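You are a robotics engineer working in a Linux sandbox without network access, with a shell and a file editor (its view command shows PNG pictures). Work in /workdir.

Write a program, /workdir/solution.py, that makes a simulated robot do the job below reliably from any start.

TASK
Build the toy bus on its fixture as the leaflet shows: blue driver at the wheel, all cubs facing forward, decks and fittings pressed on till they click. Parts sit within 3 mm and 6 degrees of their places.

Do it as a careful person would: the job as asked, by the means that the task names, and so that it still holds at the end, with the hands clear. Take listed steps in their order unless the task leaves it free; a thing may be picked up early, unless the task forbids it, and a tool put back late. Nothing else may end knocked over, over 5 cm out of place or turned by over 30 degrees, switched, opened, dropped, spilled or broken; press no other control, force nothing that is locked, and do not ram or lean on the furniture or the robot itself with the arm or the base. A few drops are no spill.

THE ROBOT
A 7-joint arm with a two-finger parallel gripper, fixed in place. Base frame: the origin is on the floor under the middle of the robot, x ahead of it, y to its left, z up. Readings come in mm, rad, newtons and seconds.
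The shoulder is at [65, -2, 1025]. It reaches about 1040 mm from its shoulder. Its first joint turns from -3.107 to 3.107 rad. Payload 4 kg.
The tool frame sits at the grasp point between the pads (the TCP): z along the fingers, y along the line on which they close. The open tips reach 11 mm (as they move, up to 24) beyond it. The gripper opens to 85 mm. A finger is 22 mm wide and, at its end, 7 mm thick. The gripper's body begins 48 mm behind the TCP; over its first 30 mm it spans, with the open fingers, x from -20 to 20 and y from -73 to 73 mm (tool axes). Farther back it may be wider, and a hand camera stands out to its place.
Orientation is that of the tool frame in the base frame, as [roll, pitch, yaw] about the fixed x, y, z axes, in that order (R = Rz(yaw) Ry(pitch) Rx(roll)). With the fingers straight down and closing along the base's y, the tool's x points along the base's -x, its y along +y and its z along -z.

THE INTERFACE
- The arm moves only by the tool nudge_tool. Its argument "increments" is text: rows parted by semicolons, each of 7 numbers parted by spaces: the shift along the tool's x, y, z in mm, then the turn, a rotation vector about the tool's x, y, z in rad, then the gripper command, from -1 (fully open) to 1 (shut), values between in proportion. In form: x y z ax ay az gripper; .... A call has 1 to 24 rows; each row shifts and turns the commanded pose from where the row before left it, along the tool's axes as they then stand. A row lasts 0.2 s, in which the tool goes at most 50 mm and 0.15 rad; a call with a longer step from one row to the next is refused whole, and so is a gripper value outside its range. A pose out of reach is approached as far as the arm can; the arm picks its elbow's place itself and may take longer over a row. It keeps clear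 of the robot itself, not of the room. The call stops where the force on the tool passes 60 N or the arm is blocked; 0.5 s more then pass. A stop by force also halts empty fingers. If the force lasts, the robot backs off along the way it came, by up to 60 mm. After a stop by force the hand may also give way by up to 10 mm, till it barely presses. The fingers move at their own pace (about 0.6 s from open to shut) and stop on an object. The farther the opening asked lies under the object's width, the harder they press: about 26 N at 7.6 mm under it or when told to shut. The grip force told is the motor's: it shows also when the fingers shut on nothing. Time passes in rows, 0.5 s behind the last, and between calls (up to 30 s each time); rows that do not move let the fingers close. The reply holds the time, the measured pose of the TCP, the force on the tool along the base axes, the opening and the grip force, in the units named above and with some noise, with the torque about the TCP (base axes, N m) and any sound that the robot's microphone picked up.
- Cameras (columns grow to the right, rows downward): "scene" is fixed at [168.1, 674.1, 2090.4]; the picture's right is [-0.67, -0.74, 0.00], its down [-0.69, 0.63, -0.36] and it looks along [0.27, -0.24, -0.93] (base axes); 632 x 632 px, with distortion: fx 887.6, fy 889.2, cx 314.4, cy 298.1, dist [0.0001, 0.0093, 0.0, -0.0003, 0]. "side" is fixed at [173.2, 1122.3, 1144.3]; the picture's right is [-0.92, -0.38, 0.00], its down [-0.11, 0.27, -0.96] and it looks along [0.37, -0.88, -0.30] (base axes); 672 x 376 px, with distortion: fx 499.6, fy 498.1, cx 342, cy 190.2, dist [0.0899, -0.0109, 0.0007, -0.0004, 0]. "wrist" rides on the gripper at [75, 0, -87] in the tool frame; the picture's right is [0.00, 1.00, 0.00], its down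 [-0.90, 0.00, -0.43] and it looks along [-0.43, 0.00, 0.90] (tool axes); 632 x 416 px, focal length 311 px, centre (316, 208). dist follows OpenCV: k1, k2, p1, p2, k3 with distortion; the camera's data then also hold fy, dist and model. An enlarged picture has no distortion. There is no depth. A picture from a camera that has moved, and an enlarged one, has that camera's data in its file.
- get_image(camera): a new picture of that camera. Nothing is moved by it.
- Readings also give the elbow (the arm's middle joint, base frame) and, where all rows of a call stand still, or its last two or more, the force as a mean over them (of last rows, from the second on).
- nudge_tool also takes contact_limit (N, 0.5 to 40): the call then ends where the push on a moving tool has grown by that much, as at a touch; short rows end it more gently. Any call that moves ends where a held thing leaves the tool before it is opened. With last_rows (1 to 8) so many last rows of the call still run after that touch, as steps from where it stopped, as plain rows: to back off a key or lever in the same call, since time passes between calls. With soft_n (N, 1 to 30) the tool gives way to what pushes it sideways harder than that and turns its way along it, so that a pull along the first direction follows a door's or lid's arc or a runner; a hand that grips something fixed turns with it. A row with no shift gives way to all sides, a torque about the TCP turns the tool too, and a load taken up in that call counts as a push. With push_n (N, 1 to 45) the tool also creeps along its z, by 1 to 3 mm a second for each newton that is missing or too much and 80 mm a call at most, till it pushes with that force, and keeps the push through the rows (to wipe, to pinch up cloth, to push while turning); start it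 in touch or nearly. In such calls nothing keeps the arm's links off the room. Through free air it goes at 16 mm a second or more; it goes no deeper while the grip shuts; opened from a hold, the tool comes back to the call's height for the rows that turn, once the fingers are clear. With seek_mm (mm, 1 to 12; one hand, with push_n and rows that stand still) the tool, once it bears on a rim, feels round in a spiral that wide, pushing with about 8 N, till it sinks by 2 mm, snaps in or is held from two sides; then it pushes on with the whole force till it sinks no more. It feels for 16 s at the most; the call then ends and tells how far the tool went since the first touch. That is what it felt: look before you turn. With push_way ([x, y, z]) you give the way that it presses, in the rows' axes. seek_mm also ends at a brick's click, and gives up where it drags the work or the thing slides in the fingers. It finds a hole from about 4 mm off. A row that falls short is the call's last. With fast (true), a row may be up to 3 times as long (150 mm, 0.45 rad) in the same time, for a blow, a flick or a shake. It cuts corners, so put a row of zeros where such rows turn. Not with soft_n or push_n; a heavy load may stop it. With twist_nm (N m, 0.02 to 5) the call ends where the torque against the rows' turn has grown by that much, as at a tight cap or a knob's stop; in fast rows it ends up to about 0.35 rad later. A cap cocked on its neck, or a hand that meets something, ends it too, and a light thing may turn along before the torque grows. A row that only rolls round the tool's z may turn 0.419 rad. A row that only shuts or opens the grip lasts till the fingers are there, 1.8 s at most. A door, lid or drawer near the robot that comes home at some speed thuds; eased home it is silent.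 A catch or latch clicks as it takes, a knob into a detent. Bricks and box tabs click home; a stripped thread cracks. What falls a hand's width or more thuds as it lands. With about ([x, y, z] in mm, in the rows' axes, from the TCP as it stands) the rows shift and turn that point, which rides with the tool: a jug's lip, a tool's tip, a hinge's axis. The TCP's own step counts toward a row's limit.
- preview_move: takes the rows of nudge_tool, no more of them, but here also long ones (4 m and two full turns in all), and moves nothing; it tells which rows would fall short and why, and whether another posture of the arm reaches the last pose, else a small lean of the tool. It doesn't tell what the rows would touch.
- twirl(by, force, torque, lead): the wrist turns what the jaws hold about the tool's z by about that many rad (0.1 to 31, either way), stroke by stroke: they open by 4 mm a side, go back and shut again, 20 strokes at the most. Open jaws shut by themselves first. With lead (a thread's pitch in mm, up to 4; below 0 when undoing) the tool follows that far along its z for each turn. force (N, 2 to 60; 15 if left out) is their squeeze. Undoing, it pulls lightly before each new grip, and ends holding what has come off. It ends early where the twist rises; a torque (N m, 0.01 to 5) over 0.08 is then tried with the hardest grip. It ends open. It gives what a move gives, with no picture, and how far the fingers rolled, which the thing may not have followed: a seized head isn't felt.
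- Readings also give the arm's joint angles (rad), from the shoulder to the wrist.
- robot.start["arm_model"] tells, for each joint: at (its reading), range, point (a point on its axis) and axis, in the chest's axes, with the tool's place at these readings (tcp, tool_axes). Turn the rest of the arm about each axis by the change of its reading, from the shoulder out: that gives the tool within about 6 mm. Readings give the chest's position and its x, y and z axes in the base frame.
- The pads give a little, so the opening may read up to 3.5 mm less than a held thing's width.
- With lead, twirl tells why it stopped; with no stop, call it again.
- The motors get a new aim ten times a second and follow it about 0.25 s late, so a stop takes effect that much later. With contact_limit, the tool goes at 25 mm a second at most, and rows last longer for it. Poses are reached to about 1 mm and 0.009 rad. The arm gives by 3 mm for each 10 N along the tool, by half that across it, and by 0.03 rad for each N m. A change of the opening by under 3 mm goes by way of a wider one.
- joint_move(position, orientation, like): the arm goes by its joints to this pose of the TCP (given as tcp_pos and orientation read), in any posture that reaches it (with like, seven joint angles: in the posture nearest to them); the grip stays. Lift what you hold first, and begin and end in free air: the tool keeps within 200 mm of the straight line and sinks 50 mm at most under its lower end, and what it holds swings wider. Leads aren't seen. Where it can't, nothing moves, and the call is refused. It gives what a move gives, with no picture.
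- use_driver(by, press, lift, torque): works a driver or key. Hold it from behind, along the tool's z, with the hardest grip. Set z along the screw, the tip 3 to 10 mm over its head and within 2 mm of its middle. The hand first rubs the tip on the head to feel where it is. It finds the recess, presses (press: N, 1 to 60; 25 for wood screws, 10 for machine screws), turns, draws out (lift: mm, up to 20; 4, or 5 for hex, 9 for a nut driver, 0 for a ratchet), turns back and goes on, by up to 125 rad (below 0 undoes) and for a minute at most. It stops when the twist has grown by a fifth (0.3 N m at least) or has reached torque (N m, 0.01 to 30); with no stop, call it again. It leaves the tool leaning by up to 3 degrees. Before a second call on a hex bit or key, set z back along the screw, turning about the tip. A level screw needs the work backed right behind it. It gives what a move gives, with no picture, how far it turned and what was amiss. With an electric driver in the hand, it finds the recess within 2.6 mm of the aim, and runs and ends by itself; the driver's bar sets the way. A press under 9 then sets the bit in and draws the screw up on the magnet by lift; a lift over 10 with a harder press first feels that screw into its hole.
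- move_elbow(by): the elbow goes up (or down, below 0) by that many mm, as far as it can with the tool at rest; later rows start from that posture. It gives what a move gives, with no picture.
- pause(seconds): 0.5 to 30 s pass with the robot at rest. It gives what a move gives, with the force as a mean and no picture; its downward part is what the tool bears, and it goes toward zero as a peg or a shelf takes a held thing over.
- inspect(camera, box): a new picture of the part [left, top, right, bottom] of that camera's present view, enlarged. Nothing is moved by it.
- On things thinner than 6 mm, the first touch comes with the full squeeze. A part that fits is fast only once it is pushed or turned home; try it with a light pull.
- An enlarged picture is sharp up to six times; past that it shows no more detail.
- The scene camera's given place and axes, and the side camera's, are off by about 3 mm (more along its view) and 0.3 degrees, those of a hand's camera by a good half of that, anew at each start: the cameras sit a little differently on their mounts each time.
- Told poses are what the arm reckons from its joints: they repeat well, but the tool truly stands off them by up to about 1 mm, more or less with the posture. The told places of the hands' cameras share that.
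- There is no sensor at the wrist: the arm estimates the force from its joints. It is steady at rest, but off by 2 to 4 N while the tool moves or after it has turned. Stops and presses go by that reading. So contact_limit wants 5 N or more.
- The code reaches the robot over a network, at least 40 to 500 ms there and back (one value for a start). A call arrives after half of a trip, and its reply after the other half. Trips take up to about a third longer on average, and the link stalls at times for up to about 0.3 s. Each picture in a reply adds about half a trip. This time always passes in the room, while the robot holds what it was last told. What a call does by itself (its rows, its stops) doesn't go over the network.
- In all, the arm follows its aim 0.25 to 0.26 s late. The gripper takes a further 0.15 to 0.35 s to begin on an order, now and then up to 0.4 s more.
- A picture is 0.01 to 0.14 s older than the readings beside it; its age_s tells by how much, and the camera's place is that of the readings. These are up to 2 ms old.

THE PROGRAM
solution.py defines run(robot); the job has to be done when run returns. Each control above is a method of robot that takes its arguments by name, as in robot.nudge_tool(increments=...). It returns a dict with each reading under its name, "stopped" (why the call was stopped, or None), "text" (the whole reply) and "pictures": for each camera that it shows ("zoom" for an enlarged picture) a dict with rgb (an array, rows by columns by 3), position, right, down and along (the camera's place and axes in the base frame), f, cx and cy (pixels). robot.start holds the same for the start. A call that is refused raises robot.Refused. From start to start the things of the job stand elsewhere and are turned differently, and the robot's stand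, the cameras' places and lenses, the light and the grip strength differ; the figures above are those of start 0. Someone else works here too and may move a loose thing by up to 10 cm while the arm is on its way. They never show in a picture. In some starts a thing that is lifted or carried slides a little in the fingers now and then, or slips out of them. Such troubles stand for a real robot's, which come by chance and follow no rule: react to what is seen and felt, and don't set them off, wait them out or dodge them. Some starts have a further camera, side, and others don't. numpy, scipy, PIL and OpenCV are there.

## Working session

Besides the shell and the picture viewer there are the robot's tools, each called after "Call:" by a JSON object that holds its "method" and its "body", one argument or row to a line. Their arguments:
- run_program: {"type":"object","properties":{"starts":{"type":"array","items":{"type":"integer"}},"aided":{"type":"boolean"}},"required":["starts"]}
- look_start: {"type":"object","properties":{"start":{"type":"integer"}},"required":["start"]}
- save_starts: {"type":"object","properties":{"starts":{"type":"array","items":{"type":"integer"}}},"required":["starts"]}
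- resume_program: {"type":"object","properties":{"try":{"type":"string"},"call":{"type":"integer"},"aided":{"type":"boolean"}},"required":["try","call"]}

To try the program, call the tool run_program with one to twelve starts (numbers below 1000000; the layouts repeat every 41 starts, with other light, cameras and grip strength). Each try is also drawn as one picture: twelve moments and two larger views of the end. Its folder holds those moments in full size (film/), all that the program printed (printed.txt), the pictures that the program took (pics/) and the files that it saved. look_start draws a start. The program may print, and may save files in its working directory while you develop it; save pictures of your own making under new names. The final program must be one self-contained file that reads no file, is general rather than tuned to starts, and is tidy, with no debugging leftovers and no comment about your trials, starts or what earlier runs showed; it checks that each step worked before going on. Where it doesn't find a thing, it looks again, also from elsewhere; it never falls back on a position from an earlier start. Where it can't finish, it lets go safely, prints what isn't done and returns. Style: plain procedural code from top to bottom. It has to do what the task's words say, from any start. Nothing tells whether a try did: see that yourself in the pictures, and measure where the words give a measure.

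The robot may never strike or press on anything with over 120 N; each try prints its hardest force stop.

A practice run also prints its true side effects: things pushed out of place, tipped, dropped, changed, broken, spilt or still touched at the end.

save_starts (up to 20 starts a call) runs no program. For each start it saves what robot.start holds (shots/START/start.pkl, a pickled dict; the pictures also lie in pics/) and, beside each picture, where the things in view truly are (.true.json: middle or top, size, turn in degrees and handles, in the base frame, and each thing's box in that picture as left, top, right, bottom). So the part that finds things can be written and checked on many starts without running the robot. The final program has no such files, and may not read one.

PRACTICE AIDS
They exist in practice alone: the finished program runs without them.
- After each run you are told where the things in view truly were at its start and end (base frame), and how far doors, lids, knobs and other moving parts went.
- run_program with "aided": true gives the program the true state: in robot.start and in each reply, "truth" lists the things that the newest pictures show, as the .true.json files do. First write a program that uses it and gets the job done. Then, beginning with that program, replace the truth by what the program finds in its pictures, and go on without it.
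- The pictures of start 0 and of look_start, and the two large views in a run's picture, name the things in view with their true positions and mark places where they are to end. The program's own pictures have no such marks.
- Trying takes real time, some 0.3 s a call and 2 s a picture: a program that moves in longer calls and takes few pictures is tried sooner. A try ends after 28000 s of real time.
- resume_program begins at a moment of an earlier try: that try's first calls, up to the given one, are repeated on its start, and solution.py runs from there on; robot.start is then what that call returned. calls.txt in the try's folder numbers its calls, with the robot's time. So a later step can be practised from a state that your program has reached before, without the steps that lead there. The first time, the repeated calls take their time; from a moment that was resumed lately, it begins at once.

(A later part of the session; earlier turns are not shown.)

View /workdir/dev/m1.png

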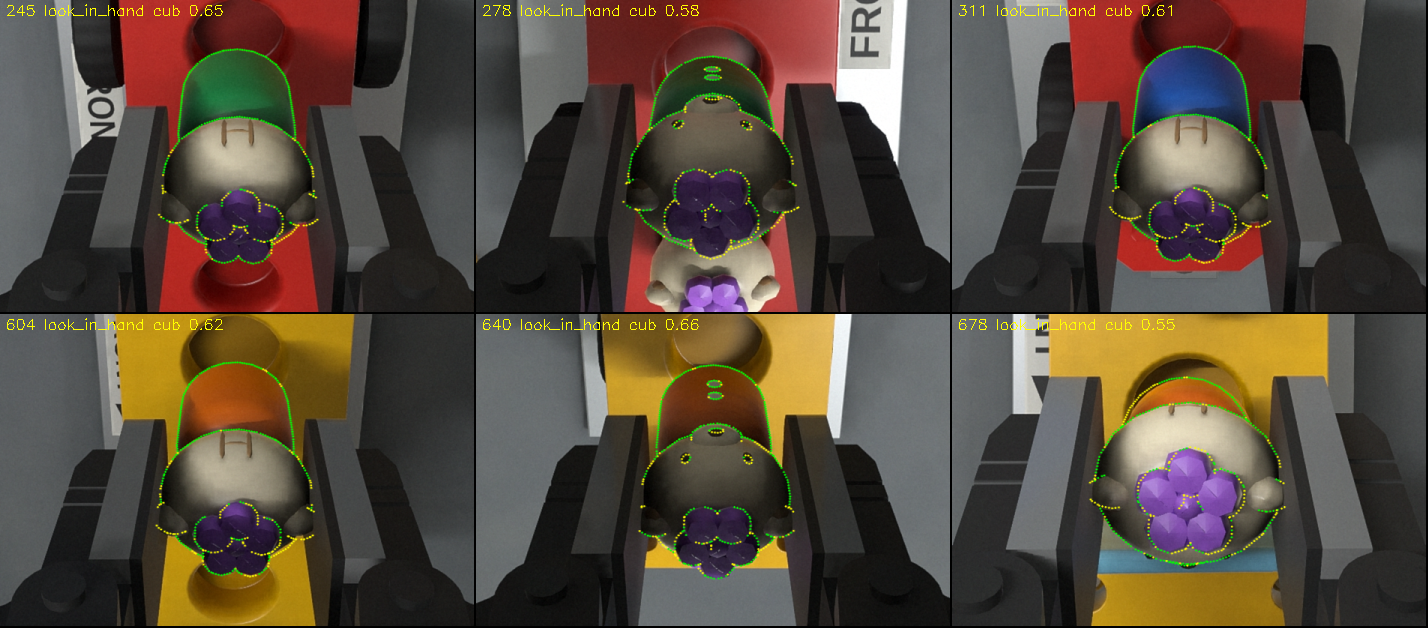

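```bash
cd /workdir; ls; ls src dev runs; wc -l src/*.py; cat dev/mk.sh; cat src/00_head.py src/10_geom.py src/20_shapes.py
```

```text
__pycache__
dev
pics
runs
shots
solution.py
src
start0
dev:
all.sh
cam.py
d0.py
dbg.py
e1.py
e2.py
e3.py
f1.py
f2.py
f3.py
fit1.pkl
fit2.pkl
fit3.pkl
geo10.pkl
k.py
lib0.py
m1.png
m2.png
mk.sh
models.py
mont.py
p0.py
p1.py
pall.sh
rect.py
sheet.py
t.py
t1.py
t10.png
t19.png
t2.py
t3.py
v.py
worlds.pkl

runs:
002_start0
003_start0
004_start0
005_start10
006_start10
007_start0
007_start1
007_start2
007_start3
007_start4
007_start5
007_start6
007_start7
007_start8
007_start9
008_start10
008_start11
008_start12
008_start13
008_start14
008_start15
008_start16
008_start17
008_start18
008_start19
009_start17
010_start17
011_start17

src:
00_head.py
10_geom.py
20_shapes.py
30_fit.py
35_find.py
40_arm.py
45_look.py
50_grip.py
60_handle.py
70_job.py
   16 src/00_head.py
  162 src/10_geom.py
  155 src/20_shapes.py
  159 src/30_fit.py
  272 src/35_find.py
  192 src/40_arm.py
  136 src/45_look.py
  186 src/50_grip.py
  150 src/60_handle.py
   80 src/70_job.py
 1508 total
#!/bin/bash
# usage: mk.sh extra.py  -> solution.py from src + extra
cd /workdir; cat src/*.py > solution.py; for f in "$@"; do cat $f >> solution.py; done; python3 -m py_compile solution.py
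"""Builds the toy bus on its fixture, in the order of the leaflet.

Every part is known by its shape. The scene camera finds the parts, the hand camera measures them by
fitting their edges, and each is gripped, checked in the fingers, set in, pressed home and checked again.
Lengths are in mm and angles in degrees; a pose is a 4 x 4 matrix in the base frame.
"""
import itertools
import re

import cv2
import numpy as np
from scipy.ndimage import binary_fill_holes, distance_transform_edt, median_filter
from scipy.spatial import ConvexHull
from scipy.spatial.transform import Rotation


# ---------------------------------------------------------------- geometry

def unit(v):
    v = np.asarray(v, float)
    return v / np.maximum(np.linalg.norm(v, axis=-1, keepdims=True), 1e-12)


def wrap(angle, period=360.0):
    return (angle + period / 2) % period - period / 2


def level(angle):
    """The level unit vector with this heading in degrees."""
    return np.array([np.cos(np.radians(angle)), np.sin(np.radians(angle)), 0.0])


def pose(place=(0, 0, 0), yaw=0.0, turn=None):
    T = np.eye(4)
    T[:3, :3] = Rotation.from_euler("z", yaw, degrees=True).as_matrix() if turn is None else turn
    T[:3, 3] = place
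    return T


def apply(T, points):
    return np.asarray(points, float) @ T[:3, :3].T + T[:3, 3]


def inverse(T):
    return pose(-T[:3, :3].T @ T[:3, 3], turn=T[:3, :3].T)


def twist(step):
    """The pose for a shift (mm) and a rotation vector (degrees)."""
    return pose(step[:3], turn=Rotation.from_rotvec(step[3:], degrees=True).as_matrix())


def untwist(T):
    return np.r_[T[:3, 3], Rotation.from_matrix(T[:3, :3]).as_rotvec(degrees=True)]


def yaw_of(T):
    return np.degrees(np.arctan2(T[1, 0], T[0, 0]))


def lean_of(T):
    return np.degrees(np.arccos(np.clip(T[2, 2], -1, 1)))


def circle(radius, x=0.0, y=0.0, n=24):
    a = 2 * np.pi * np.arange(n) / n
    return np.c_[x + radius * np.cos(a), y + radius * np.sin(a)]


def oblong(x0, x1, y0, y1):
    return np.array([[x0, y0], [x1, y0], [x1, y1], [x0, y1]], float)


def at_height(outline, z):
    return np.c_[outline, np.full(len(outline), float(z))]


def prism(outline, z0, z1):
    return np.vstack([at_height(outline, z0), at_height(outline, z1)])


def box(x0, x1, y0, y1, z0, z1):
    return prism(oblong(x0, x1, y0, y1), z0, z1)


def lathe(profile, x=0.0, y=0.0, n=24):
    """Points of a turned solid; the profile lists (radius, height)."""
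    return np.vstack([at_height(circle(r, x, y, n), z) for r, z in profile])


def ball(middle, radii, n=16):
    a = np.linspace(-1.45, 1.45, n // 2 + 1)
    return lathe(zip(np.cos(a), np.sin(a)), n=n) * radii + middle


def skin(faces, pitch):
    """Points about a pitch apart all over these triangles."""
    points = []
    for a, b, c in faces:
        n = int(max(np.linalg.norm(b - a), np.linalg.norm(c - a), np.linalg.norm(c - b)) / pitch) + 1
        i, j = np.triu_indices(n + 1)
        points.append(a + np.outer(i / n, b - a) + np.outer(1 - j / n, c - a))
    points = np.vstack(points)
    return points[np.unique(np.round(points / pitch), axis=0, return_index=True)[1]]


def build(solids, marks=(), period=360):
    """A shape from convex solids (paint, points) and closed lines drawn on them (points, outward normal).

    The period is the turn after which it looks the same, 0 for a round thing.
    """
    corners, edges, sides, planes, paints, faces = [], [], [], [], [], []
    count = 0
    for paint, points in solids:
        hull = ConvexHull(points)
        normals = hull.equations[:, :3]
        for i, (face, neighbours) in enumerate(zip(hull.simplices, hull.neighbors)):
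            for k, j in enumerate(neighbours):
                if j > i and normals[i] @ normals[j] < 0.9999:
                    edges.append(np.delete(face, k) + count)
                    sides.append([normals[i], normals[j]])
        planes.append(np.unique(hull.equations.round(5), axis=0))
        paints.append(paint)
        faces += list(points[hull.simplices])
        corners.append(points)
        count += len(points)
    sharp = [a @ b < 0.6 for a, b in sides]
    for points, normal in marks:
        n = len(points)
        edges += [[count + i, count + (i + 1) % n] for i in range(n)]
        sides += [[unit(normal)] * 2] * n
        sharp += [True] * n
        corners.append(points)
        count += n
    corners = np.vstack(corners)
    low, high = corners.min(0), corners.max(0)
    radius = np.linalg.norm(high - low) / 2
    return dict(corners=corners, edges=np.array(edges), sides=np.array(sides), sharp=np.array(sharp),
                planes=planes, paints=np.array(paints), solids=[points for _, points in solids],
                middle=(low + high) / 2, radius=radius, period=period, skin=skin(faces, max(1.5, radius / 40)))


def first_hits(shape, eye, points, margin=0.0):
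    """Where the rays from the eye through the points enter the shape (1 is at the point), and which solid."""
    rays = (points - eye).astype(np.float32)
    nearest, solid = np.full(len(points), np.inf), np.full(len(points), -1)
    for k, planes in enumerate(shape["planes"]):
        rate = rays @ planes[:, :3].T.astype(np.float32)
        rate[np.abs(rate) < 1e-6] = 1e-6
        t = -(planes[:, :3] @ eye + planes[:, 3] + margin).astype(np.float32) / rate
        enter = np.where(rate < 0, t, 0).max(1)
        hit = (enter < np.where(rate > 0, t, np.inf).min(1)) & (enter < nearest)
        nearest[hit], solid[hit] = enter[hit], k
    return nearest, solid


def hidden(points, eye, things):
    """Which points lie behind any of the things, given as (shape, pose)."""
    behind = np.zeros(len(points), bool)
    for shape, T in things:
        back = inverse(T)
        behind |= first_hits(shape, apply(back, eye), apply(back, points), 0.12)[0] < 1
    return behind


def edge_samples(shape, eye, count):
    """Corner pairs and fractions of points spread evenly over the edges that face the eye, and their pitch."""
    a, b = shape["corners"][shape["edges"].T]
    sight = unit(eye - a)
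    facing = np.einsum("ijk,ik->ij", shape["sides"], sight)
    shown = ((facing[:, 0] > 0) != (facing[:, 1] > 0)) | (shape["sharp"] & (facing.min(1) > 0.12))
    length = np.linalg.norm(np.cross(b - a, sight), axis=1) * shown
    total = np.cumsum(length)
    along = (np.arange(count) + 0.5) * total[-1] / count
    which = np.searchsorted(total, along)
    return shape["edges"][which], 1 - (total[which] - along) / length[which], total[-1] / count


# ---------------------------------------------------------------- the things (x forward, z up from the foot)

UP = (0, 0, 1)


def nosed(half_length, half_width, corner):
    x, y = half_length, half_width
    return np.array([[-x, -y], [x - corner, -y], [x, corner - y], [x, y - corner], [x - corner, y], [-x, y]])


def peg(x, y, radius, z0, z1):
    return lathe([(radius, z0), (radius, z1 - 1), (radius - 1, z1)], x, y, 12)


def flat(outline, z):
    return at_height(outline, z), UP


def facing_front(outline, x):
    return np.c_[np.full(len(outline), float(x)), outline], (1, 0, 0)


def on_both_sides(outline, y):
    return [(np.insert(outline, 1, side * y, axis=1), (0, side, 0)) for side in (-1, 1)]


def fixture_shape():
    solids = [("grey", box(-111.7, 111.7, -51.8, 51.8, 0, 6)), ("grey", box(-87.5, 87.5, -21.8, 21.8, 6, 15.7))]
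    walls = [(-85.6, 0, 180, 26.2), (85.6, 0, 0, 14.1)]
    for side in (-1, 1):
        walls += [(-80.3, side * 26.6, side * 90, 5), (79.5, side * 20.5, side * 45, 8.3)]
        solids += [("grey", box(side * 111.7, side * 134.2, -12, 12, 0, 5.8)),
                   ("grey", lathe([(5.1, 5.8), (5.1, 6.7)], side * 124.4, 0, 16))]
    for x, y, yaw, half in walls:
        section = [(0, 6), (3.8, 6), (3.8, 20.9), (1.3, 20.9), (0, 19.1)]
        solids.append(("black", apply(pose((x, y, 0), yaw), [[a, b, z] for a, z in section for b in (-half, half)])))
    arrow = np.array([[15.8, -45.6], [27.2, -41.1], [15.8, -36.6]])
    return build(solids, [flat(oblong(-30, 30, -48.1, -34.1), 6), flat(arrow, 6)])


def stand_shape():
    solids = [("grey", box(-62, 62, -42, 42, 0, 3))]
    for s in (-1, 1):
        solids += [("grey", box(s * 62, s * 84.2, -12, 12, 0, 3)), ("grey", lathe([(5, 3), (5, 6)], s * 74.2, 0, 16))]
        solids += [("grey", box(s * 31 + t * 12, s * 31 + t * 16, -42, 42, 3, 6.4)) for t in (-1, 1)]
    return build(solids, period=180)


def leaflet_shape():
    lean = pose(turn=Rotation.from_euler("y", -60, degrees=True).as_matrix())
    return build([("white", apply(lean, box(0, 303, -210, 210, 0, 2)))])


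def chassis_shape():
    solids = [("blue", prism(nosed(85, 26, 12), 0.4, 8)), ("blue", peg(71, 0, 2.9, 8, 19)),
              ("blue", peg(-74, 0, 2.9, 8, 19))]
    prong = [(2.45, 8), (5.8, 8), (5.8, 21), (4.3, 21), (2.45, 18.3)]
    for s in (-1, 1):
        solids += [("blue", box(s * 20.5, s * 23, -12.5, 12.5, 8, 11.9)),
                   ("blue", box(-20.5, 20.5, s * 12.5, s * 15, 8, 11.9))]
        for t in (-1, 1):
            solids.append(("blue", box(s * 52 - 2.45, s * 52 + 2.45, t * 17, t * 22, 8, 12.8)))
            solids += [("blue", np.array([[s * 52 + u * a, t * y, z] for a, z in prong for y in (17, 22)]))
                       for u in (-1, 1)]
    return build(solids)


def wheel_set_shape():
    def on_axle(profile, n):
        return lathe(profile, n=n)[:, [0, 2, 1]] + [0, 0, 20]

    solids = [("white", on_axle([(6, -15.1), (6, 15.1)], 16)), ("grey", on_axle([(2, -28.2), (2, 28.2)], 10))]
    marks = []
    for s in (-1, 1):
        solids.append(("black", on_axle([(18.3, s * 28.2), (19.9, s * 29.8), (19.9, s * 36.2), (18.3, s * 37.9)], 32)))
        marks += [(on_axle([(12.45, s * 28.2)], 24), (0, -s, 0)), (on_axle([(12.45, s * 37.9)], 24), (0, s, 0))]
    return build(solids, marks, 180)


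def lower_deck_shape():
    solids = [("red", prism(nosed(85, 26, 12), 0.3, 30)), ("red", peg(41, 0, 2.4, 30, 37.2))]
    for side in (-1, 1):
        solids += [("red", peg(x, side * 19, 2.9, 30, 38.2)) for x in (-76, 44)]
        solids.append(("red", peg(67, side * 11, 2.4, 30, 37.2)))
    return build(solids, [flat(circle(12.4, x, 0, 32), 30) for x in (-52, -17, 18)])


def upper_deck_shape():
    outline = np.vstack([circle(5.4, x, y, 16) for x in (-63.7, 63.7) for y in (-20.7, 20.7)])
    marks = [flat(circle(12.1, x, 0, 32), 16) for x in (-39, -6, 27)]
    marks += [flat(circle(3.4, x, y, 16), 16) for x in (-60, 60) for y in (-19, 19)]
    marks += [flat(oblong(42.3, 52.3, -14.2, 14.2), 16), *on_both_sides(oblong(-60, 60, 5.2, 9), 26.1)]
    return build([("yellow", prism(outline, 0.4, 16))], marks)


def bonnet_shape():
    grille = [facing_front(oblong(-10, 10, z - 1.15, z + 1.15), 14) for z in (4.1, 7.95, 11.8)]
    return build([("yellow", prism(nosed(14, 23.9, 10.7), 0.3, 14.8)), ("yellow", peg(1.4, 0, 2.45, 14.8, 22.2))],
                 grille)


def petals(spread, z, radius, thickness):
    return [("purple", ball(level(36 + 72 * k) * spread + [0, 0, z], (radius, radius, thickness), 10))
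            for k in range(5)]


def steering_wheel_shape():
    a = np.linspace(-np.pi / 2, np.pi / 2, 7)
    spokes = [(apply(pose(yaw=yaw), at_height(oblong(0.6, 6.4, -1, 1), 15.2)), UP) for yaw in (0, 120, 240)]
    return build([("grey", lathe([(6, 0), (6, 1.2), (4.8, 3.9)])), ("grey", lathe([(4.8, 3), (4.8, 11.3)])),
                  ("grey", lathe(zip(7.9 + 1.6 * np.cos(a), 14.4 + 1.6 * np.sin(a)), n=30))],
                 [flat(circle(6.3, n=30), 14.6), *spokes], 120)


def pillar_shape():
    return build([("white", lathe([(6.9, 0), (6.9, 9), (5.55, 10.7)])), ("white", lathe([(5.55, 10), (5.55, 42)])),
                  ("white", lathe([(5.55, 41), (6.6, 41.8), (6.6, 42.1)])),
                  ("white", lathe([(3, 42), (3, 49), (2, 50.1)], n=16))], period=0)


def cub_shape():
    a = np.linspace(0, np.pi / 2, 5)
    middle, radii = np.array([0, 0, 28.7]), np.array([10.4, 12.4, 11.3])
    solids = [("shirt", lathe([(9.5, 0.3), (10.5, 1.3), *zip(4.4 + 6.1 * np.cos(a), 14.8 + 6.1 * np.sin(a))])),
              ("cream", ball(middle, radii, 20)), ("cream", ball((9.2, 0, 26.1), (2.7, 4.45, 3.2), 10)),
              *petals(3.75, 39.9, 3, 2.55)]
    marks = [facing_front(circle(1.35, 0, z, 8), 10.5) for z in (9, 13.5)]
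    marks.append(facing_front(circle(1, n=8) * [1.2, 0.7] + [0, 27.3], 11.8))
    for side in (-1, 1):
        solids.append(("cream", ball((0, side * 9.5, 34.8), (2, 3.4, 3.4), 12)))
        eye = circle(1, n=8) * [0.7, 0.85] + [side * 4.85, 31.7]
        eye = np.c_[10.55 * np.sqrt(1 - (((eye - middle[1:]) / radii[1:]) ** 2).sum(1)), eye]
        marks.append((eye, (eye.mean(0) - middle) / radii ** 2))
    return build(solids, marks)


SHAPES = {
    "fixture": fixture_shape(),
    "stand": stand_shape(),
    "leaflet": leaflet_shape(),
    "chassis": chassis_shape(),
    "ballast": build([("grey", box(-19.9, 19.9, -11.8, 11.8, 0.2, 13))], period=180),
    "wheel set": wheel_set_shape(),
    "lower deck": lower_deck_shape(),
    "steering wheel": steering_wheel_shape(),
    "cub": cub_shape(),
    "bonnet": bonnet_shape(),
    "flower": build([("purple", lathe([(6.05, 0.2), (6.05, 10.6)])), *petals(5.3, 12, 4.05, 3.45)], period=72),
    "pillar": pillar_shape(),
    "upper deck": upper_deck_shape(),
    "windscreen": build([("grey", box(-4, 4, -13, 13, 0.2, 11)), ("cyan", box(-1.85, 1.85, -16.6, 16.6, 11.7, 30.5))],
                        period=180),
}
```

```bash
cd /workdir; cat src/30_fit.py src/35_find.py
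```

```text
# ---------------------------------------------------------------- fitting shapes to pictures

def project(view, points):
    p = apply(inverse(view["pose"]), points)
    return p[..., :2] / np.maximum(p[..., 2:], 1e-3) * view["f"] + view["centre"]


def on_level(view, pixels, z):
    """Where the rays through these pixels meet the height z."""
    flat = (np.asarray(pixels, float) - view["centre"]) / view["f"]
    rays = np.concatenate([flat, np.ones_like(flat[..., :1])], -1) @ view["pose"][:3, :3].T
    eye = view["pose"][:3, 3]
    return eye + rays * (z - eye[2]) / rays[..., 2:]


def inside(view, pixels, border=2):
    rows, columns = view["rgb"].shape[:2]
    return ((pixels >= border) & (pixels <= [columns - 1 - border, rows - 1 - border])).all(-1)


def sample(image, pixels):
    pixels = np.ascontiguousarray(pixels, np.float32)
    return cv2.remap(image, pixels, None, cv2.INTER_LINEAR, borderMode=cv2.BORDER_REPLICATE)


def slopes(view):
    """The picture's gradients of brightness and of two colour differences, and the level of their noise."""
    if "slopes" not in view:
        log = np.log(cv2.GaussianBlur(view["rgb"].astype(np.float32), (0, 0), 1.1) + 25)
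        mixed = log @ np.array([[1 / 3, 1, 0.5], [1 / 3, -1, 0.5], [1 / 3, 0, -1]], np.float32)
        gx, gy = cv2.Scharr(mixed, -1, 1, 0) / 32, cv2.Scharr(mixed, -1, 0, 1) / 32
        view["slopes"] = gx, gy, 0.004 + 2 * np.median(np.linalg.norm(gx[::3, ::3], axis=2))
    return view["slopes"]


def edge_peaks(view, pixels, normals, reach):
    """Offsets (pixels along the normals) and strengths (0 to 1) of the picture's edges near these points."""
    gx, gy, noise = slopes(view)
    steps = np.arange(-reach - 1, reach + 2)
    line = pixels[:, None] + steps[:, None] * normals[:, None]
    nx, ny = normals[:, None, :1], normals[:, None, 1:]
    sx, sy = sample(gx, line), sample(gy, line)
    across = np.linalg.norm(sx * nx + sy * ny, axis=2)
    lengthwise = np.linalg.norm(sy * nx - sx * ny, axis=2)
    left, mid, right = across[:, :-2], across[:, 1:-1], across[:, 2:]
    clean = np.maximum(mid - 1.5 * lengthwise[:, 1:-1], 0)
    strength = clean ** 2 / (clean ** 2 + noise ** 2) * clean ** 0.15 / 0.05 ** 0.15
    strength *= (mid >= left) & (mid > right) & inside(view, line[:, 1:-1])
    shift = 0.5 * (left - right) / np.minimum(left - 2 * mid + right, -1e-9)
    return steps[1:-1] + np.clip(shift, -0.5, 0.5), np.minimum(strength, 1.0)


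def trace(shape, T, view, others=(), count=400):
    """The shape's visible edge points: base frame places, pixels, normals in the picture, and their pitch."""
    eye = view["pose"][:3, 3]
    pairs, part, pitch = edge_samples(shape, apply(inverse(T), eye), count)
    a, b = apply(T, shape["corners"][pairs.T])
    points = a + (b - a) * part[:, None]
    pixels = project(view, points)
    normals = unit(project(view, points + 0.1 * unit(b - a)) - pixels) @ np.array([[0, 1], [-1, 0]])
    keep = inside(view, pixels, 4)
    if "seen" in view:
        keep[keep] = view["seen"][tuple(pixels[keep].astype(int).T[::-1])]
    keep[keep] = ~hidden(points[keep], eye, [(shape, T), *others, *view["blockers"]])
    return points[keep], pixels[keep], normals[keep], pitch


def sensitivity(view, points, normals, frame):
    """Pixels that edge points move along their normals for each mm and degree that they move in the frame."""
    base, local = project(view, points), apply(inverse(frame), points)
    moved = [project(view, apply(frame @ twist(step), local)) for step in np.eye(6) * 0.01]
    return np.stack([((m - base) * normals).sum(1) / 0.01 for m in moved], 1)


def pixels_per_mm(view, point):
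    return view["f"] / np.linalg.norm(point - view["pose"][:3, 3])


def pivot(shape, T, axes):
    return pose(apply(T, shape["middle"]), turn=axes)


def search(shape, T, views, span, others=(), axes=np.eye(3)):
    """The pose within the span (six half ranges, mm and degrees along the axes) that covers most edges."""
    span, frame = np.array(span, float), pivot(shape, T, axes)
    traced = []
    for view in views:
        points, pixels, normals, _ = trace(shape, T, view, others, 260)
        if len(points) > 10:
            traced.append((view, pixels, normals, sensitivity(view, points, normals, frame),
                           pixels_per_mm(view, frame[:3, 3])))
    if not traced:
        return T
    effect = np.max([np.percentile(np.abs(J), 85, axis=0) / scale for *_, J, scale in traced], 0) * span
    pitch = 0.3
    while np.prod(2 * np.ceil(effect / pitch) + 1) > 25000:
        pitch *= 1.1
    ranges = [np.linspace(-s, s, 2 * int(np.ceil(e / pitch)) + 1) for s, e in zip(span, effect)]
    steps = np.stack(np.meshgrid(*ranges), -1).reshape(-1, 6).astype(np.float32)
    score = np.zeros(len(steps))
    for view, pixels, normals, J, scale in traced:
        reach = int((np.abs(J) @ span).max()) + 2
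        _, strength = edge_peaks(view, pixels, normals, reach)
        width = max(1.0, 0.7 * pitch * scale)
        near = strength.copy()
        for k in range(1, min(int(2.5 * width) + 1, reach)):
            fade = np.exp(-0.5 * (k / width) ** 2)
            near[:, k:] = np.maximum(near[:, k:], fade * strength[:, :-k])
            near[:, :-k] = np.maximum(near[:, :-k], fade * strength[:, k:])
        index = (steps @ J.T.astype(np.float32) + (reach + 0.5)).astype(np.int32)
        index += np.arange(len(J), dtype=np.int32) * near.shape[1]
        score += near.astype(np.float32).ravel()[index].sum(1)
    score *= 1 - 0.03 * (steps ** 2 / np.maximum(span, 1e-6) ** 2).mean(1)
    return frame @ twist(steps[score.argmax()].astype(float)) @ inverse(frame) @ T


def match(view, pixels, normals, width):
    """For each point, the offset of the best edge within about the width, and how well it agrees (0 to 1)."""
    offsets, strength = edge_peaks(view, pixels, normals, int(3 * width) + 1)
    weight = strength * np.exp(-0.5 * (offsets / width) ** 2)
    rows, best = np.arange(len(pixels)), weight.argmax(1)
    return offsets[rows, best], weight[rows, best]


def refine(shape, T, views, slack, others=(), axes=np.eye(3), widths=(0.8, 0.5, 0.35, 0.25, 0.2, 0.2)):
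    """The pose pulled onto the nearest edges, and its agreement. Slack is the doubt in each freedom."""
    slack, total, agreement = np.maximum(slack, 1e-4), np.zeros(6), 0.0
    for width in widths:
        frame = pivot(shape, T, axes)
        normal, target, weights = np.diag(1 / slack ** 2), -total / slack ** 2, []
        for view in views:
            points, pixels, normals, _ = trace(shape, T, view, others)
            if len(points) < 10:
                continue
            scale = pixels_per_mm(view, frame[:3, 3])
            offset, weight = match(view, pixels, normals, max(width * scale, 1.0))
            J = sensitivity(view, points, normals, frame) / scale
            normal = normal + 2 * J.T @ (J * weight[:, None])
            target = target + 2 * J.T @ (weight * offset / scale)
            weights.append(weight)
        if not weights:
            return T, 0.0
        step = np.linalg.solve(normal, target)
        total += step
        T = frame @ twist(step) @ inverse(frame) @ T
        agreement = np.concatenate(weights).mean()
    return T, agreement


def evidence(shape, T, views, others=(), width=0.3):
    """The length of edges that the views bear out, less a fifth of all that should show."""
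    total = 0.0
    for view in views:
        _, pixels, normals, pitch = trace(shape, T, view, others)
        if len(pixels):
            total += pitch * (match(view, pixels, normals, max(width * pixels_per_mm(view, T[:3, 3]), 1.0))[1] - 0.2).sum()
    return total


# ---------------------------------------------------------------- finding things on the table

HUES = {"red": (340, 372, 0.35), "orange": (8, 32, 0.5), "yellow": (32, 62, 0.3), "green": (95, 170, 0.3),
        "cyan": (170, 208, 0.15), "blue": (200, 245, 0.35), "purple": (255, 305, 0.22)}
SHIRTS = ("blue", "green", "orange")

# What there is to find, in the order of the search: how many, and what gives each away.
STOCK = {"leaflet": (1, "print"), "chassis": (1, "blue"), "lower deck": (1, "red"), "upper deck": (1, "yellow"),
         "wheel set": (2, "dark"), "fixture": (1, "bulk"), "stand": (1, "bulk"), "bonnet": (1, "yellow"),
         "cub": (6, "purple"), "flower": (1, "purple"), "windscreen": (1, "cyan"), "steering wheel": (1, "dark"),
         "pillar": (4, "edges"), "ballast": (1, "edges")}
FURNITURE = ("leaflet", "stand", "fixture")


def pixel_grid(columns, rows):
    return np.stack(np.meshgrid(columns, rows), -1)


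def stitch(tiles, whole, zoom=3):
    """One sharp view from enlarged pictures of a fixed camera, each shaded like the whole picture."""
    size = tuple(zoom * n for n in whole["rgb"].shape[1::-1])
    view = dict(whole, f=whole["f"] * zoom, centre=(whole["centre"] + 0.5) * zoom - 0.5, rgb=cv2.resize(whole["rgb"], size))
    for tile in tiles:
        shape = tile["rgb"].shape[1::-1]
        grid = pixel_grid(*[(np.arange(40) + 0.5) * n / 40 - 0.5 for n in shape])
        there = sample(cv2.blur(whole["rgb"], (3, 3)), (grid - tile["centre"]) * whole["f"] / tile["f"] + whole["centre"])
        gain = median_filter((there + 1.0) / (sample(cv2.blur(tile["rgb"], (9, 9)), grid) + 1.0), (9, 9, 1))
        rgb = np.clip(tile["rgb"] * cv2.resize(cv2.blur(gain, (5, 5)), shape), 0, 255).astype(np.uint8)
        ratio = view["f"] / tile["f"]
        cv2.warpAffine(rgb, np.c_[np.eye(2) * ratio, view["centre"] - ratio * tile["centre"]], size, view["rgb"],
                       cv2.INTER_LINEAR, cv2.BORDER_TRANSPARENT)
    return view


def paint_maps(rgb, table):
    """For each paint, where the picture shows it, judged against the colour of the table."""
    hue, strength, light = cv2.split(cv2.cvtColor((rgb / table).astype(np.float32), cv2.COLOR_RGB2HSV))
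    maps = {name: ((hue - low) % 360 < high - low) & (strength > least) & (light > 0.25)
            for name, (low, high, least) in HUES.items()}
    maps.update(black=(light < 0.8) & (strength < 0.4), white=(light > 1.1) & (strength < 0.25),
                grey=strength < 0.25, shirt=np.any([maps[name] for name in SHIRTS], 0),
                cream=(light > 0.9) & (strength > 0.06) & (strength < 0.4) & (hue > 10) & (hue < 70))
    return maps


def table_colour(view, point):
    if "bare" not in view:
        return np.full(3, np.median(view["rgb"][::8, ::8]))
    return sample(view["bare"]["rgb"], project(view["bare"], point)[None, None])[0, 0]


def from_above(view, middle, radius, scale):
    """The view as if its camera looked straight down, cut to a square round the middle; scale is pixels a mm."""
    eye, size = view["pose"][:3, 3], 2 * int(radius * scale) + 1
    top = dict(pose=pose(eye, turn=np.diag([1.0, -1, -1])), f=scale * (eye[2] - middle[2]), centre=np.zeros(2),
               blockers=view["blockers"], table=table_colour(view, middle))
    top["centre"] = size // 2 - project(top, middle)
    fine = max(1, round(pixels_per_mm(view, middle) / scale))
    grid = pixel_grid(*[(np.arange(size * fine) + 0.5) / fine - 0.5] * 2)
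    pixels = project(view, on_level(top, grid, middle[2]))
    top["rgb"] = cv2.resize(sample(view["rgb"], pixels), (size, size), interpolation=cv2.INTER_AREA)
    top["seen"] = inside(view, pixels[::fine, ::fine])
    return top


def paint_samples(shape, T, view, others=()):
    """Pixels spread over the shape, by the paint that should show there."""
    eye, corners = view["pose"][:3, 3], project(view, apply(T, shape["corners"]))
    pixels = pixel_grid(*np.linspace(corners.min(0), corners.max(0), 20).T).reshape(-1, 2)
    pixels = pixels[inside(view, pixels)]
    points, back = on_level(view, pixels, T[2, 3] - 100), inverse(T)
    depth, solid = first_hits(shape, apply(back, eye), apply(back, points), 0.3)
    keep = solid >= 0
    keep[keep] = ~hidden(eye + (points[keep] - eye) * depth[keep, None], eye, [*others, *view["blockers"]])
    paints = shape["paints"][solid]
    found = {name: pixels[keep & (paints == name)] for name in set(shape["paints"])}
    return {name: there for name, there in found.items() if len(there) >= max(2, 0.07 * keep.sum())}


def paint_share(maps, pixels):
    return maps[tuple(np.round(pixels).astype(int).T[::-1])].mean()


def sweep(shape, turns, view, seed, reach, others=()):
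    """The likeliest few poses, each in one of the turns, resting at the seed's height and within reach of it."""
    scale = min(2.4, 40 / shape["radius"])
    top = from_above(view, seed, reach + 1.6 * shape["radius"] + 10 / scale, scale)
    gx, gy, noise = slopes(top)
    maps = {name: cv2.blur(there * top["seen"].astype(np.float32), (3, 3)) for name, there in paint_maps(top["rgb"], top["table"]).items()}
    for k in range(8):
        x, y, _ = level(22.5 * k).astype(np.float32)
        clean = np.maximum(np.linalg.norm(gx * x + gy * y, axis=2) - 1.5 * np.linalg.norm(gy * x - gx * y, axis=2), 0)
        maps[k] = clean / (clean + noise) * top["seen"]
    n, everywhere = int(reach * scale), np.ones_like(top["seen"])

    def gather(keys, pixels):
        total = np.zeros((2 * n + 1, 2 * n + 1), np.float32)
        for key, (x, y) in zip(keys, np.round(pixels).astype(int)):
            total += maps[key][y - n:y + n + 1, x - n:x + n + 1]
        return total / max(len(pixels), 1)

    best = []
    for turn in turns:
        T = pose(seed - turn @ shape["middle"], turn=turn)
        T[2, 3] = seed[2] - (shape["corners"] @ turn[2]).min() - 0.2
        _, pixels, normals, _ = trace(shape, T, dict(top, seen=everywhere), others, 140)
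        keep = inside(top, pixels, n + 1)
        edges = gather(np.round(np.degrees(np.arctan2(*normals[keep].T[::-1])) / 22.5).astype(int) % 8, pixels[keep])
        paints = [gather([name] * len(there), there[inside(top, there, n + 1)])
                  for name, there in paint_samples(shape, T, top, others).items()]
        score = edges * (0.3 + sum(paints) / max(len(paints), 1))
        y, x = np.unravel_index(score.argmax(), score.shape)
        shrink = 1 - shape["middle"][2] / (view["pose"][2, 3] - seed[2])
        best.append((score.max(), pose(np.array([x - n, n - y, 0]) * shrink / scale) @ T))
    likely = []
    for _, T in sorted(best, key=lambda pair: -pair[0]):
        if len(likely) < 3 and all(np.trace(T[:3, :3].T @ other[:3, :3]) < 2.9 for other in likely):
            likely.append(T)
    return likely


def turned(shape, T, yaw):
    """The pose turned about the upright line through the shape's middle."""
    middle = apply(T, shape["middle"])
    return pose(middle, yaw) @ pose(-middle) @ T


def turns_of(shape, rest):
    period = max(shape["period"], 1) if abs(rest[2, 2]) > 0.99 else 360
    return [pose(yaw=yaw)[:3, :3] @ rest for yaw in np.arange(0, period, 6 if shape["radius"] > 50 else 15)]


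def resting_turns(shape):
    """The turns in which the shape may lie after a fall: on its head and on each side."""
    hull, turns = ConvexHull(shape["corners"] - shape["skin"].mean(0)).equations, []
    for way in [(0, 0, 1), (1, 0, 0), (-1, 0, 0), (0, 1, 0), (0, -1, 0)][:5 if shape["period"] == 360 else 4]:
        face = hull[np.argmax(hull[:, :3] @ way / -hull[:, 3]), :3]
        axis = np.cross(face, [0, 0, -1]) + [1e-9, 0, 0]
        turns.append(Rotation.from_rotvec(unit(axis) * np.arccos(np.clip(-face[2], -1, 1))).as_matrix())
    return turns


def judge(shape, T, view, others=()):
    """The pose pulled onto the picture's edges, and how well edges and paints bear it out (0 to 1)."""
    scale = min(pixels_per_mm(view, T[:3, 3]), 300 / shape["radius"])
    top = from_above(view, apply(T, shape["middle"]), 1.2 * shape["radius"] + 12, scale)
    doubt = max(1.5, shape["radius"] / 25)
    T = search(shape, T, [top], (doubt, doubt, 0, 0, 0, 4 if shape["period"] else 0), others)
    T, agreement = refine(shape, T, [top], (5, 5, 0, 0, 0, 8), others, widths=np.geomspace(0.8, 0.4, 4) * max(1, doubt / 4))
    maps = paint_maps(top["rgb"], top["table"])
    shares = [paint_share(maps[name], there) for name, there in paint_samples(shape, T, top, others).items()]
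    return T, agreement * (0.3 + 0.7 * np.mean(shares or [0]))


def shirt_votes(T, view, others=()):
    """How much of a cub's shirt shows each of the shirt colours."""
    there = paint_samples(SHAPES["cub"], T, view, others).get("shirt", np.zeros((0, 2)))
    maps = paint_maps(sample(view["rgb"], there[None]), table_colour(view, T[:3, 3])) if len(there) else {}
    return {name: maps[name].sum() / (len(there) + 10) if maps else 0.0 for name in SHIRTS}


def table_top(top):
    """The bare table's pixels in a view from above (the largest plain area), and those that it surrounds."""
    gx, gy, noise = slopes(top)
    rough = np.sqrt((gx ** 2 + gy ** 2).sum(2)) > 2 * noise
    plain = top["seen"] & (distance_transform_edt(~rough) > 3)
    _, labels, stats, _ = cv2.connectedComponentsWithStats(plain.astype(np.uint8), connectivity=4)
    plain = labels == 1 + stats[1:, cv2.CC_STAT_AREA].argmax()
    closed = distance_transform_edt(distance_transform_edt(~np.pad(plain, 40)) < 32)[40:-40, 40:-40] > 31
    return plain, binary_fill_holes(closed | plain) & top["seen"]


def spread(image, sigma):
    """A wide blur, done on a smaller copy."""
    step = max(1.0, sigma / 3)
    small = cv2.resize(image.astype(np.float32), None, fx=1 / step, fy=1 / step, interpolation=cv2.INTER_AREA)
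    return cv2.resize(cv2.GaussianBlur(small, (0, 0), sigma / step), image.shape[1::-1])


def blot(mask, view, thing):
    """Clears the pixels of the mask that the thing accounts for."""
    shape, T = SHAPES[thing["kind"]], thing["T"]
    rim = int((5 + shape["radius"] ** 2 / 8000) * pixels_per_mm(view, T[:3, 3]))
    for solid in shape["solids"]:
        outline = cv2.convexHull(np.round(project(view, apply(T, solid))).astype(np.int32))
        cv2.polylines(cv2.fillConvexPoly(mask, outline, 0), [outline], True, 0, rim)


def as_blockers(things):
    return [(SHAPES[thing["kind"]], thing["T"]) for thing in things]


def skin_of(thing):
    return apply(thing["T"], SHAPES[thing["kind"]]["skin"])


def clashes(thing, things):
    """Whether the thing would stand partly inside any of the things."""
    points = skin_of(thing)[::3]
    for shape, T in as_blockers(things):
        local = apply(inverse(T), points)
        local = local[np.linalg.norm(local - shape["middle"], axis=1) < shape["radius"]]
        if sum(((local @ planes[:, :3].T + planes[:, 3]).max(1) < -0.7).sum() for planes in shape["planes"]) > 0.02 * len(points):
            return True
    return False


def best_near(kind, view, seed, things, rest=np.eye(3)):
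    """The best fitting thing of this kind near the seed that rests in this way, with its score."""
    shape = SHAPES[kind]
    turns = turns_of(shape, rest)
    near = as_blockers(thing for thing in things if np.linalg.norm(thing["T"][:3, 3] - seed) < 200)
    if kind == "leaflet":
        turns = [turn for turn in turns if turn[:, 0] @ unit(seed * [1, 1, 0]) > 0.5]
        for reach in (200, 120):
            seed = np.r_[apply(sweep(shape, turns, view, seed, reach)[0], shape["middle"])[:2], seed[2]]
    guesses = sweep(shape, turns, view, seed, min(0.8 * shape["radius"] + 6, 80), near if kind == "stand" else ())
    judged = sorted((judge(shape, T, view, near) for T in guesses), key=lambda pair: -pair[1])
    if shape["period"] == 360 and kind != "leaflet":
        judged.append(judge(shape, turned(shape, judged[0][0], 180), view, near))
    found = [dict(kind=kind, T=T, score=score) for T, score in judged]
    return max((thing for thing in found if not clashes(thing, things)), key=lambda thing: thing["score"],
               default=dict(score=0))


def lacking(things):
    counts = {kind: count - sum(thing["kind"] == kind for thing in things) for kind, (count, _) in STOCK.items()}
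    return {kind: count for kind, count in counts.items() if count > 0}


def find_things(view, middle, radius, things, fallen=False):
    """Adds to the things those of the stock that are lacking and show in the view, near this middle of the table."""
    top = from_above(view, middle, radius, 0.8)
    plain, table = table_top(top)
    bare = spread(top["rgb"] * plain[..., None], 50) + 0.01 * np.median(top["rgb"][plain], 0)
    view["bare"] = dict(top, rgb=(bare / (spread(plain, 50)[..., None] + 0.01)).astype(np.float32))
    signs = paint_maps(top["rgb"], view["bare"]["rgb"])
    gx, gy, noise = slopes(top)
    edges = np.sqrt((gx ** 2 + gy ** 2).sum(2)) > 4 * noise
    signs.update(edges=edges, bulk=~plain, dark=signs["black"] & edges,
                 print=edges * spread(signs["white"], 8) * (top["seen"] & ~table & (distance_transform_edt(~table) < 200)))
    free = table.astype(np.float32)
    for thing in things:
        blot(free, top, thing)
    for kind, count in lacking(things).items():
        shape, untried, doubtful = SHAPES[kind], np.ones_like(free), []
        for _ in range(count + (2 if shape["radius"] > 40 else 10)):
            shown = signs[STOCK[kind][1]] * (1 if kind == "leaflet" else free)
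            density = (spread(shown, 0.35 * shape["radius"]) - spread(shown, 1.2 * shape["radius"])) * untried
            y, x = np.unravel_index(density.argmax(), density.shape)
            if density[y, x] < 0.01 or kind not in lacking(things):
                break
            cv2.circle(untried, (int(x), int(y)), int(0.55 * shape["radius"]), 0, -1)
            seed = on_level(top, (x, y), middle[2] + shape["middle"][2])
            seed[2] = middle[2] + (3 if kind == "wheel set" and not fallen else 0)
            thing = best_near(kind, view, seed, things)
            if fallen and thing["score"] < 0.45:
                thing = max([thing] + [best_near(kind, view, seed, things, rest) for rest in resting_turns(shape)],
                            key=lambda thing: thing["score"])
            if thing["score"] > 0.6:
                things.append(thing)
                blot(free, top, thing)
            elif thing["score"] > 0.3:
                doubtful.append(thing)
                cv2.circle(untried, np.int32(project(top, apply(thing["T"], shape["middle"]))), int(shape["radius"]), 0, -1)
        for thing in sorted(doubtful, key=lambda thing: -thing["score"]):
            if kind in lacking(things) and not clashes(thing, things):
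                things.append(thing)
                blot(free, top, thing)
    return top, table
```

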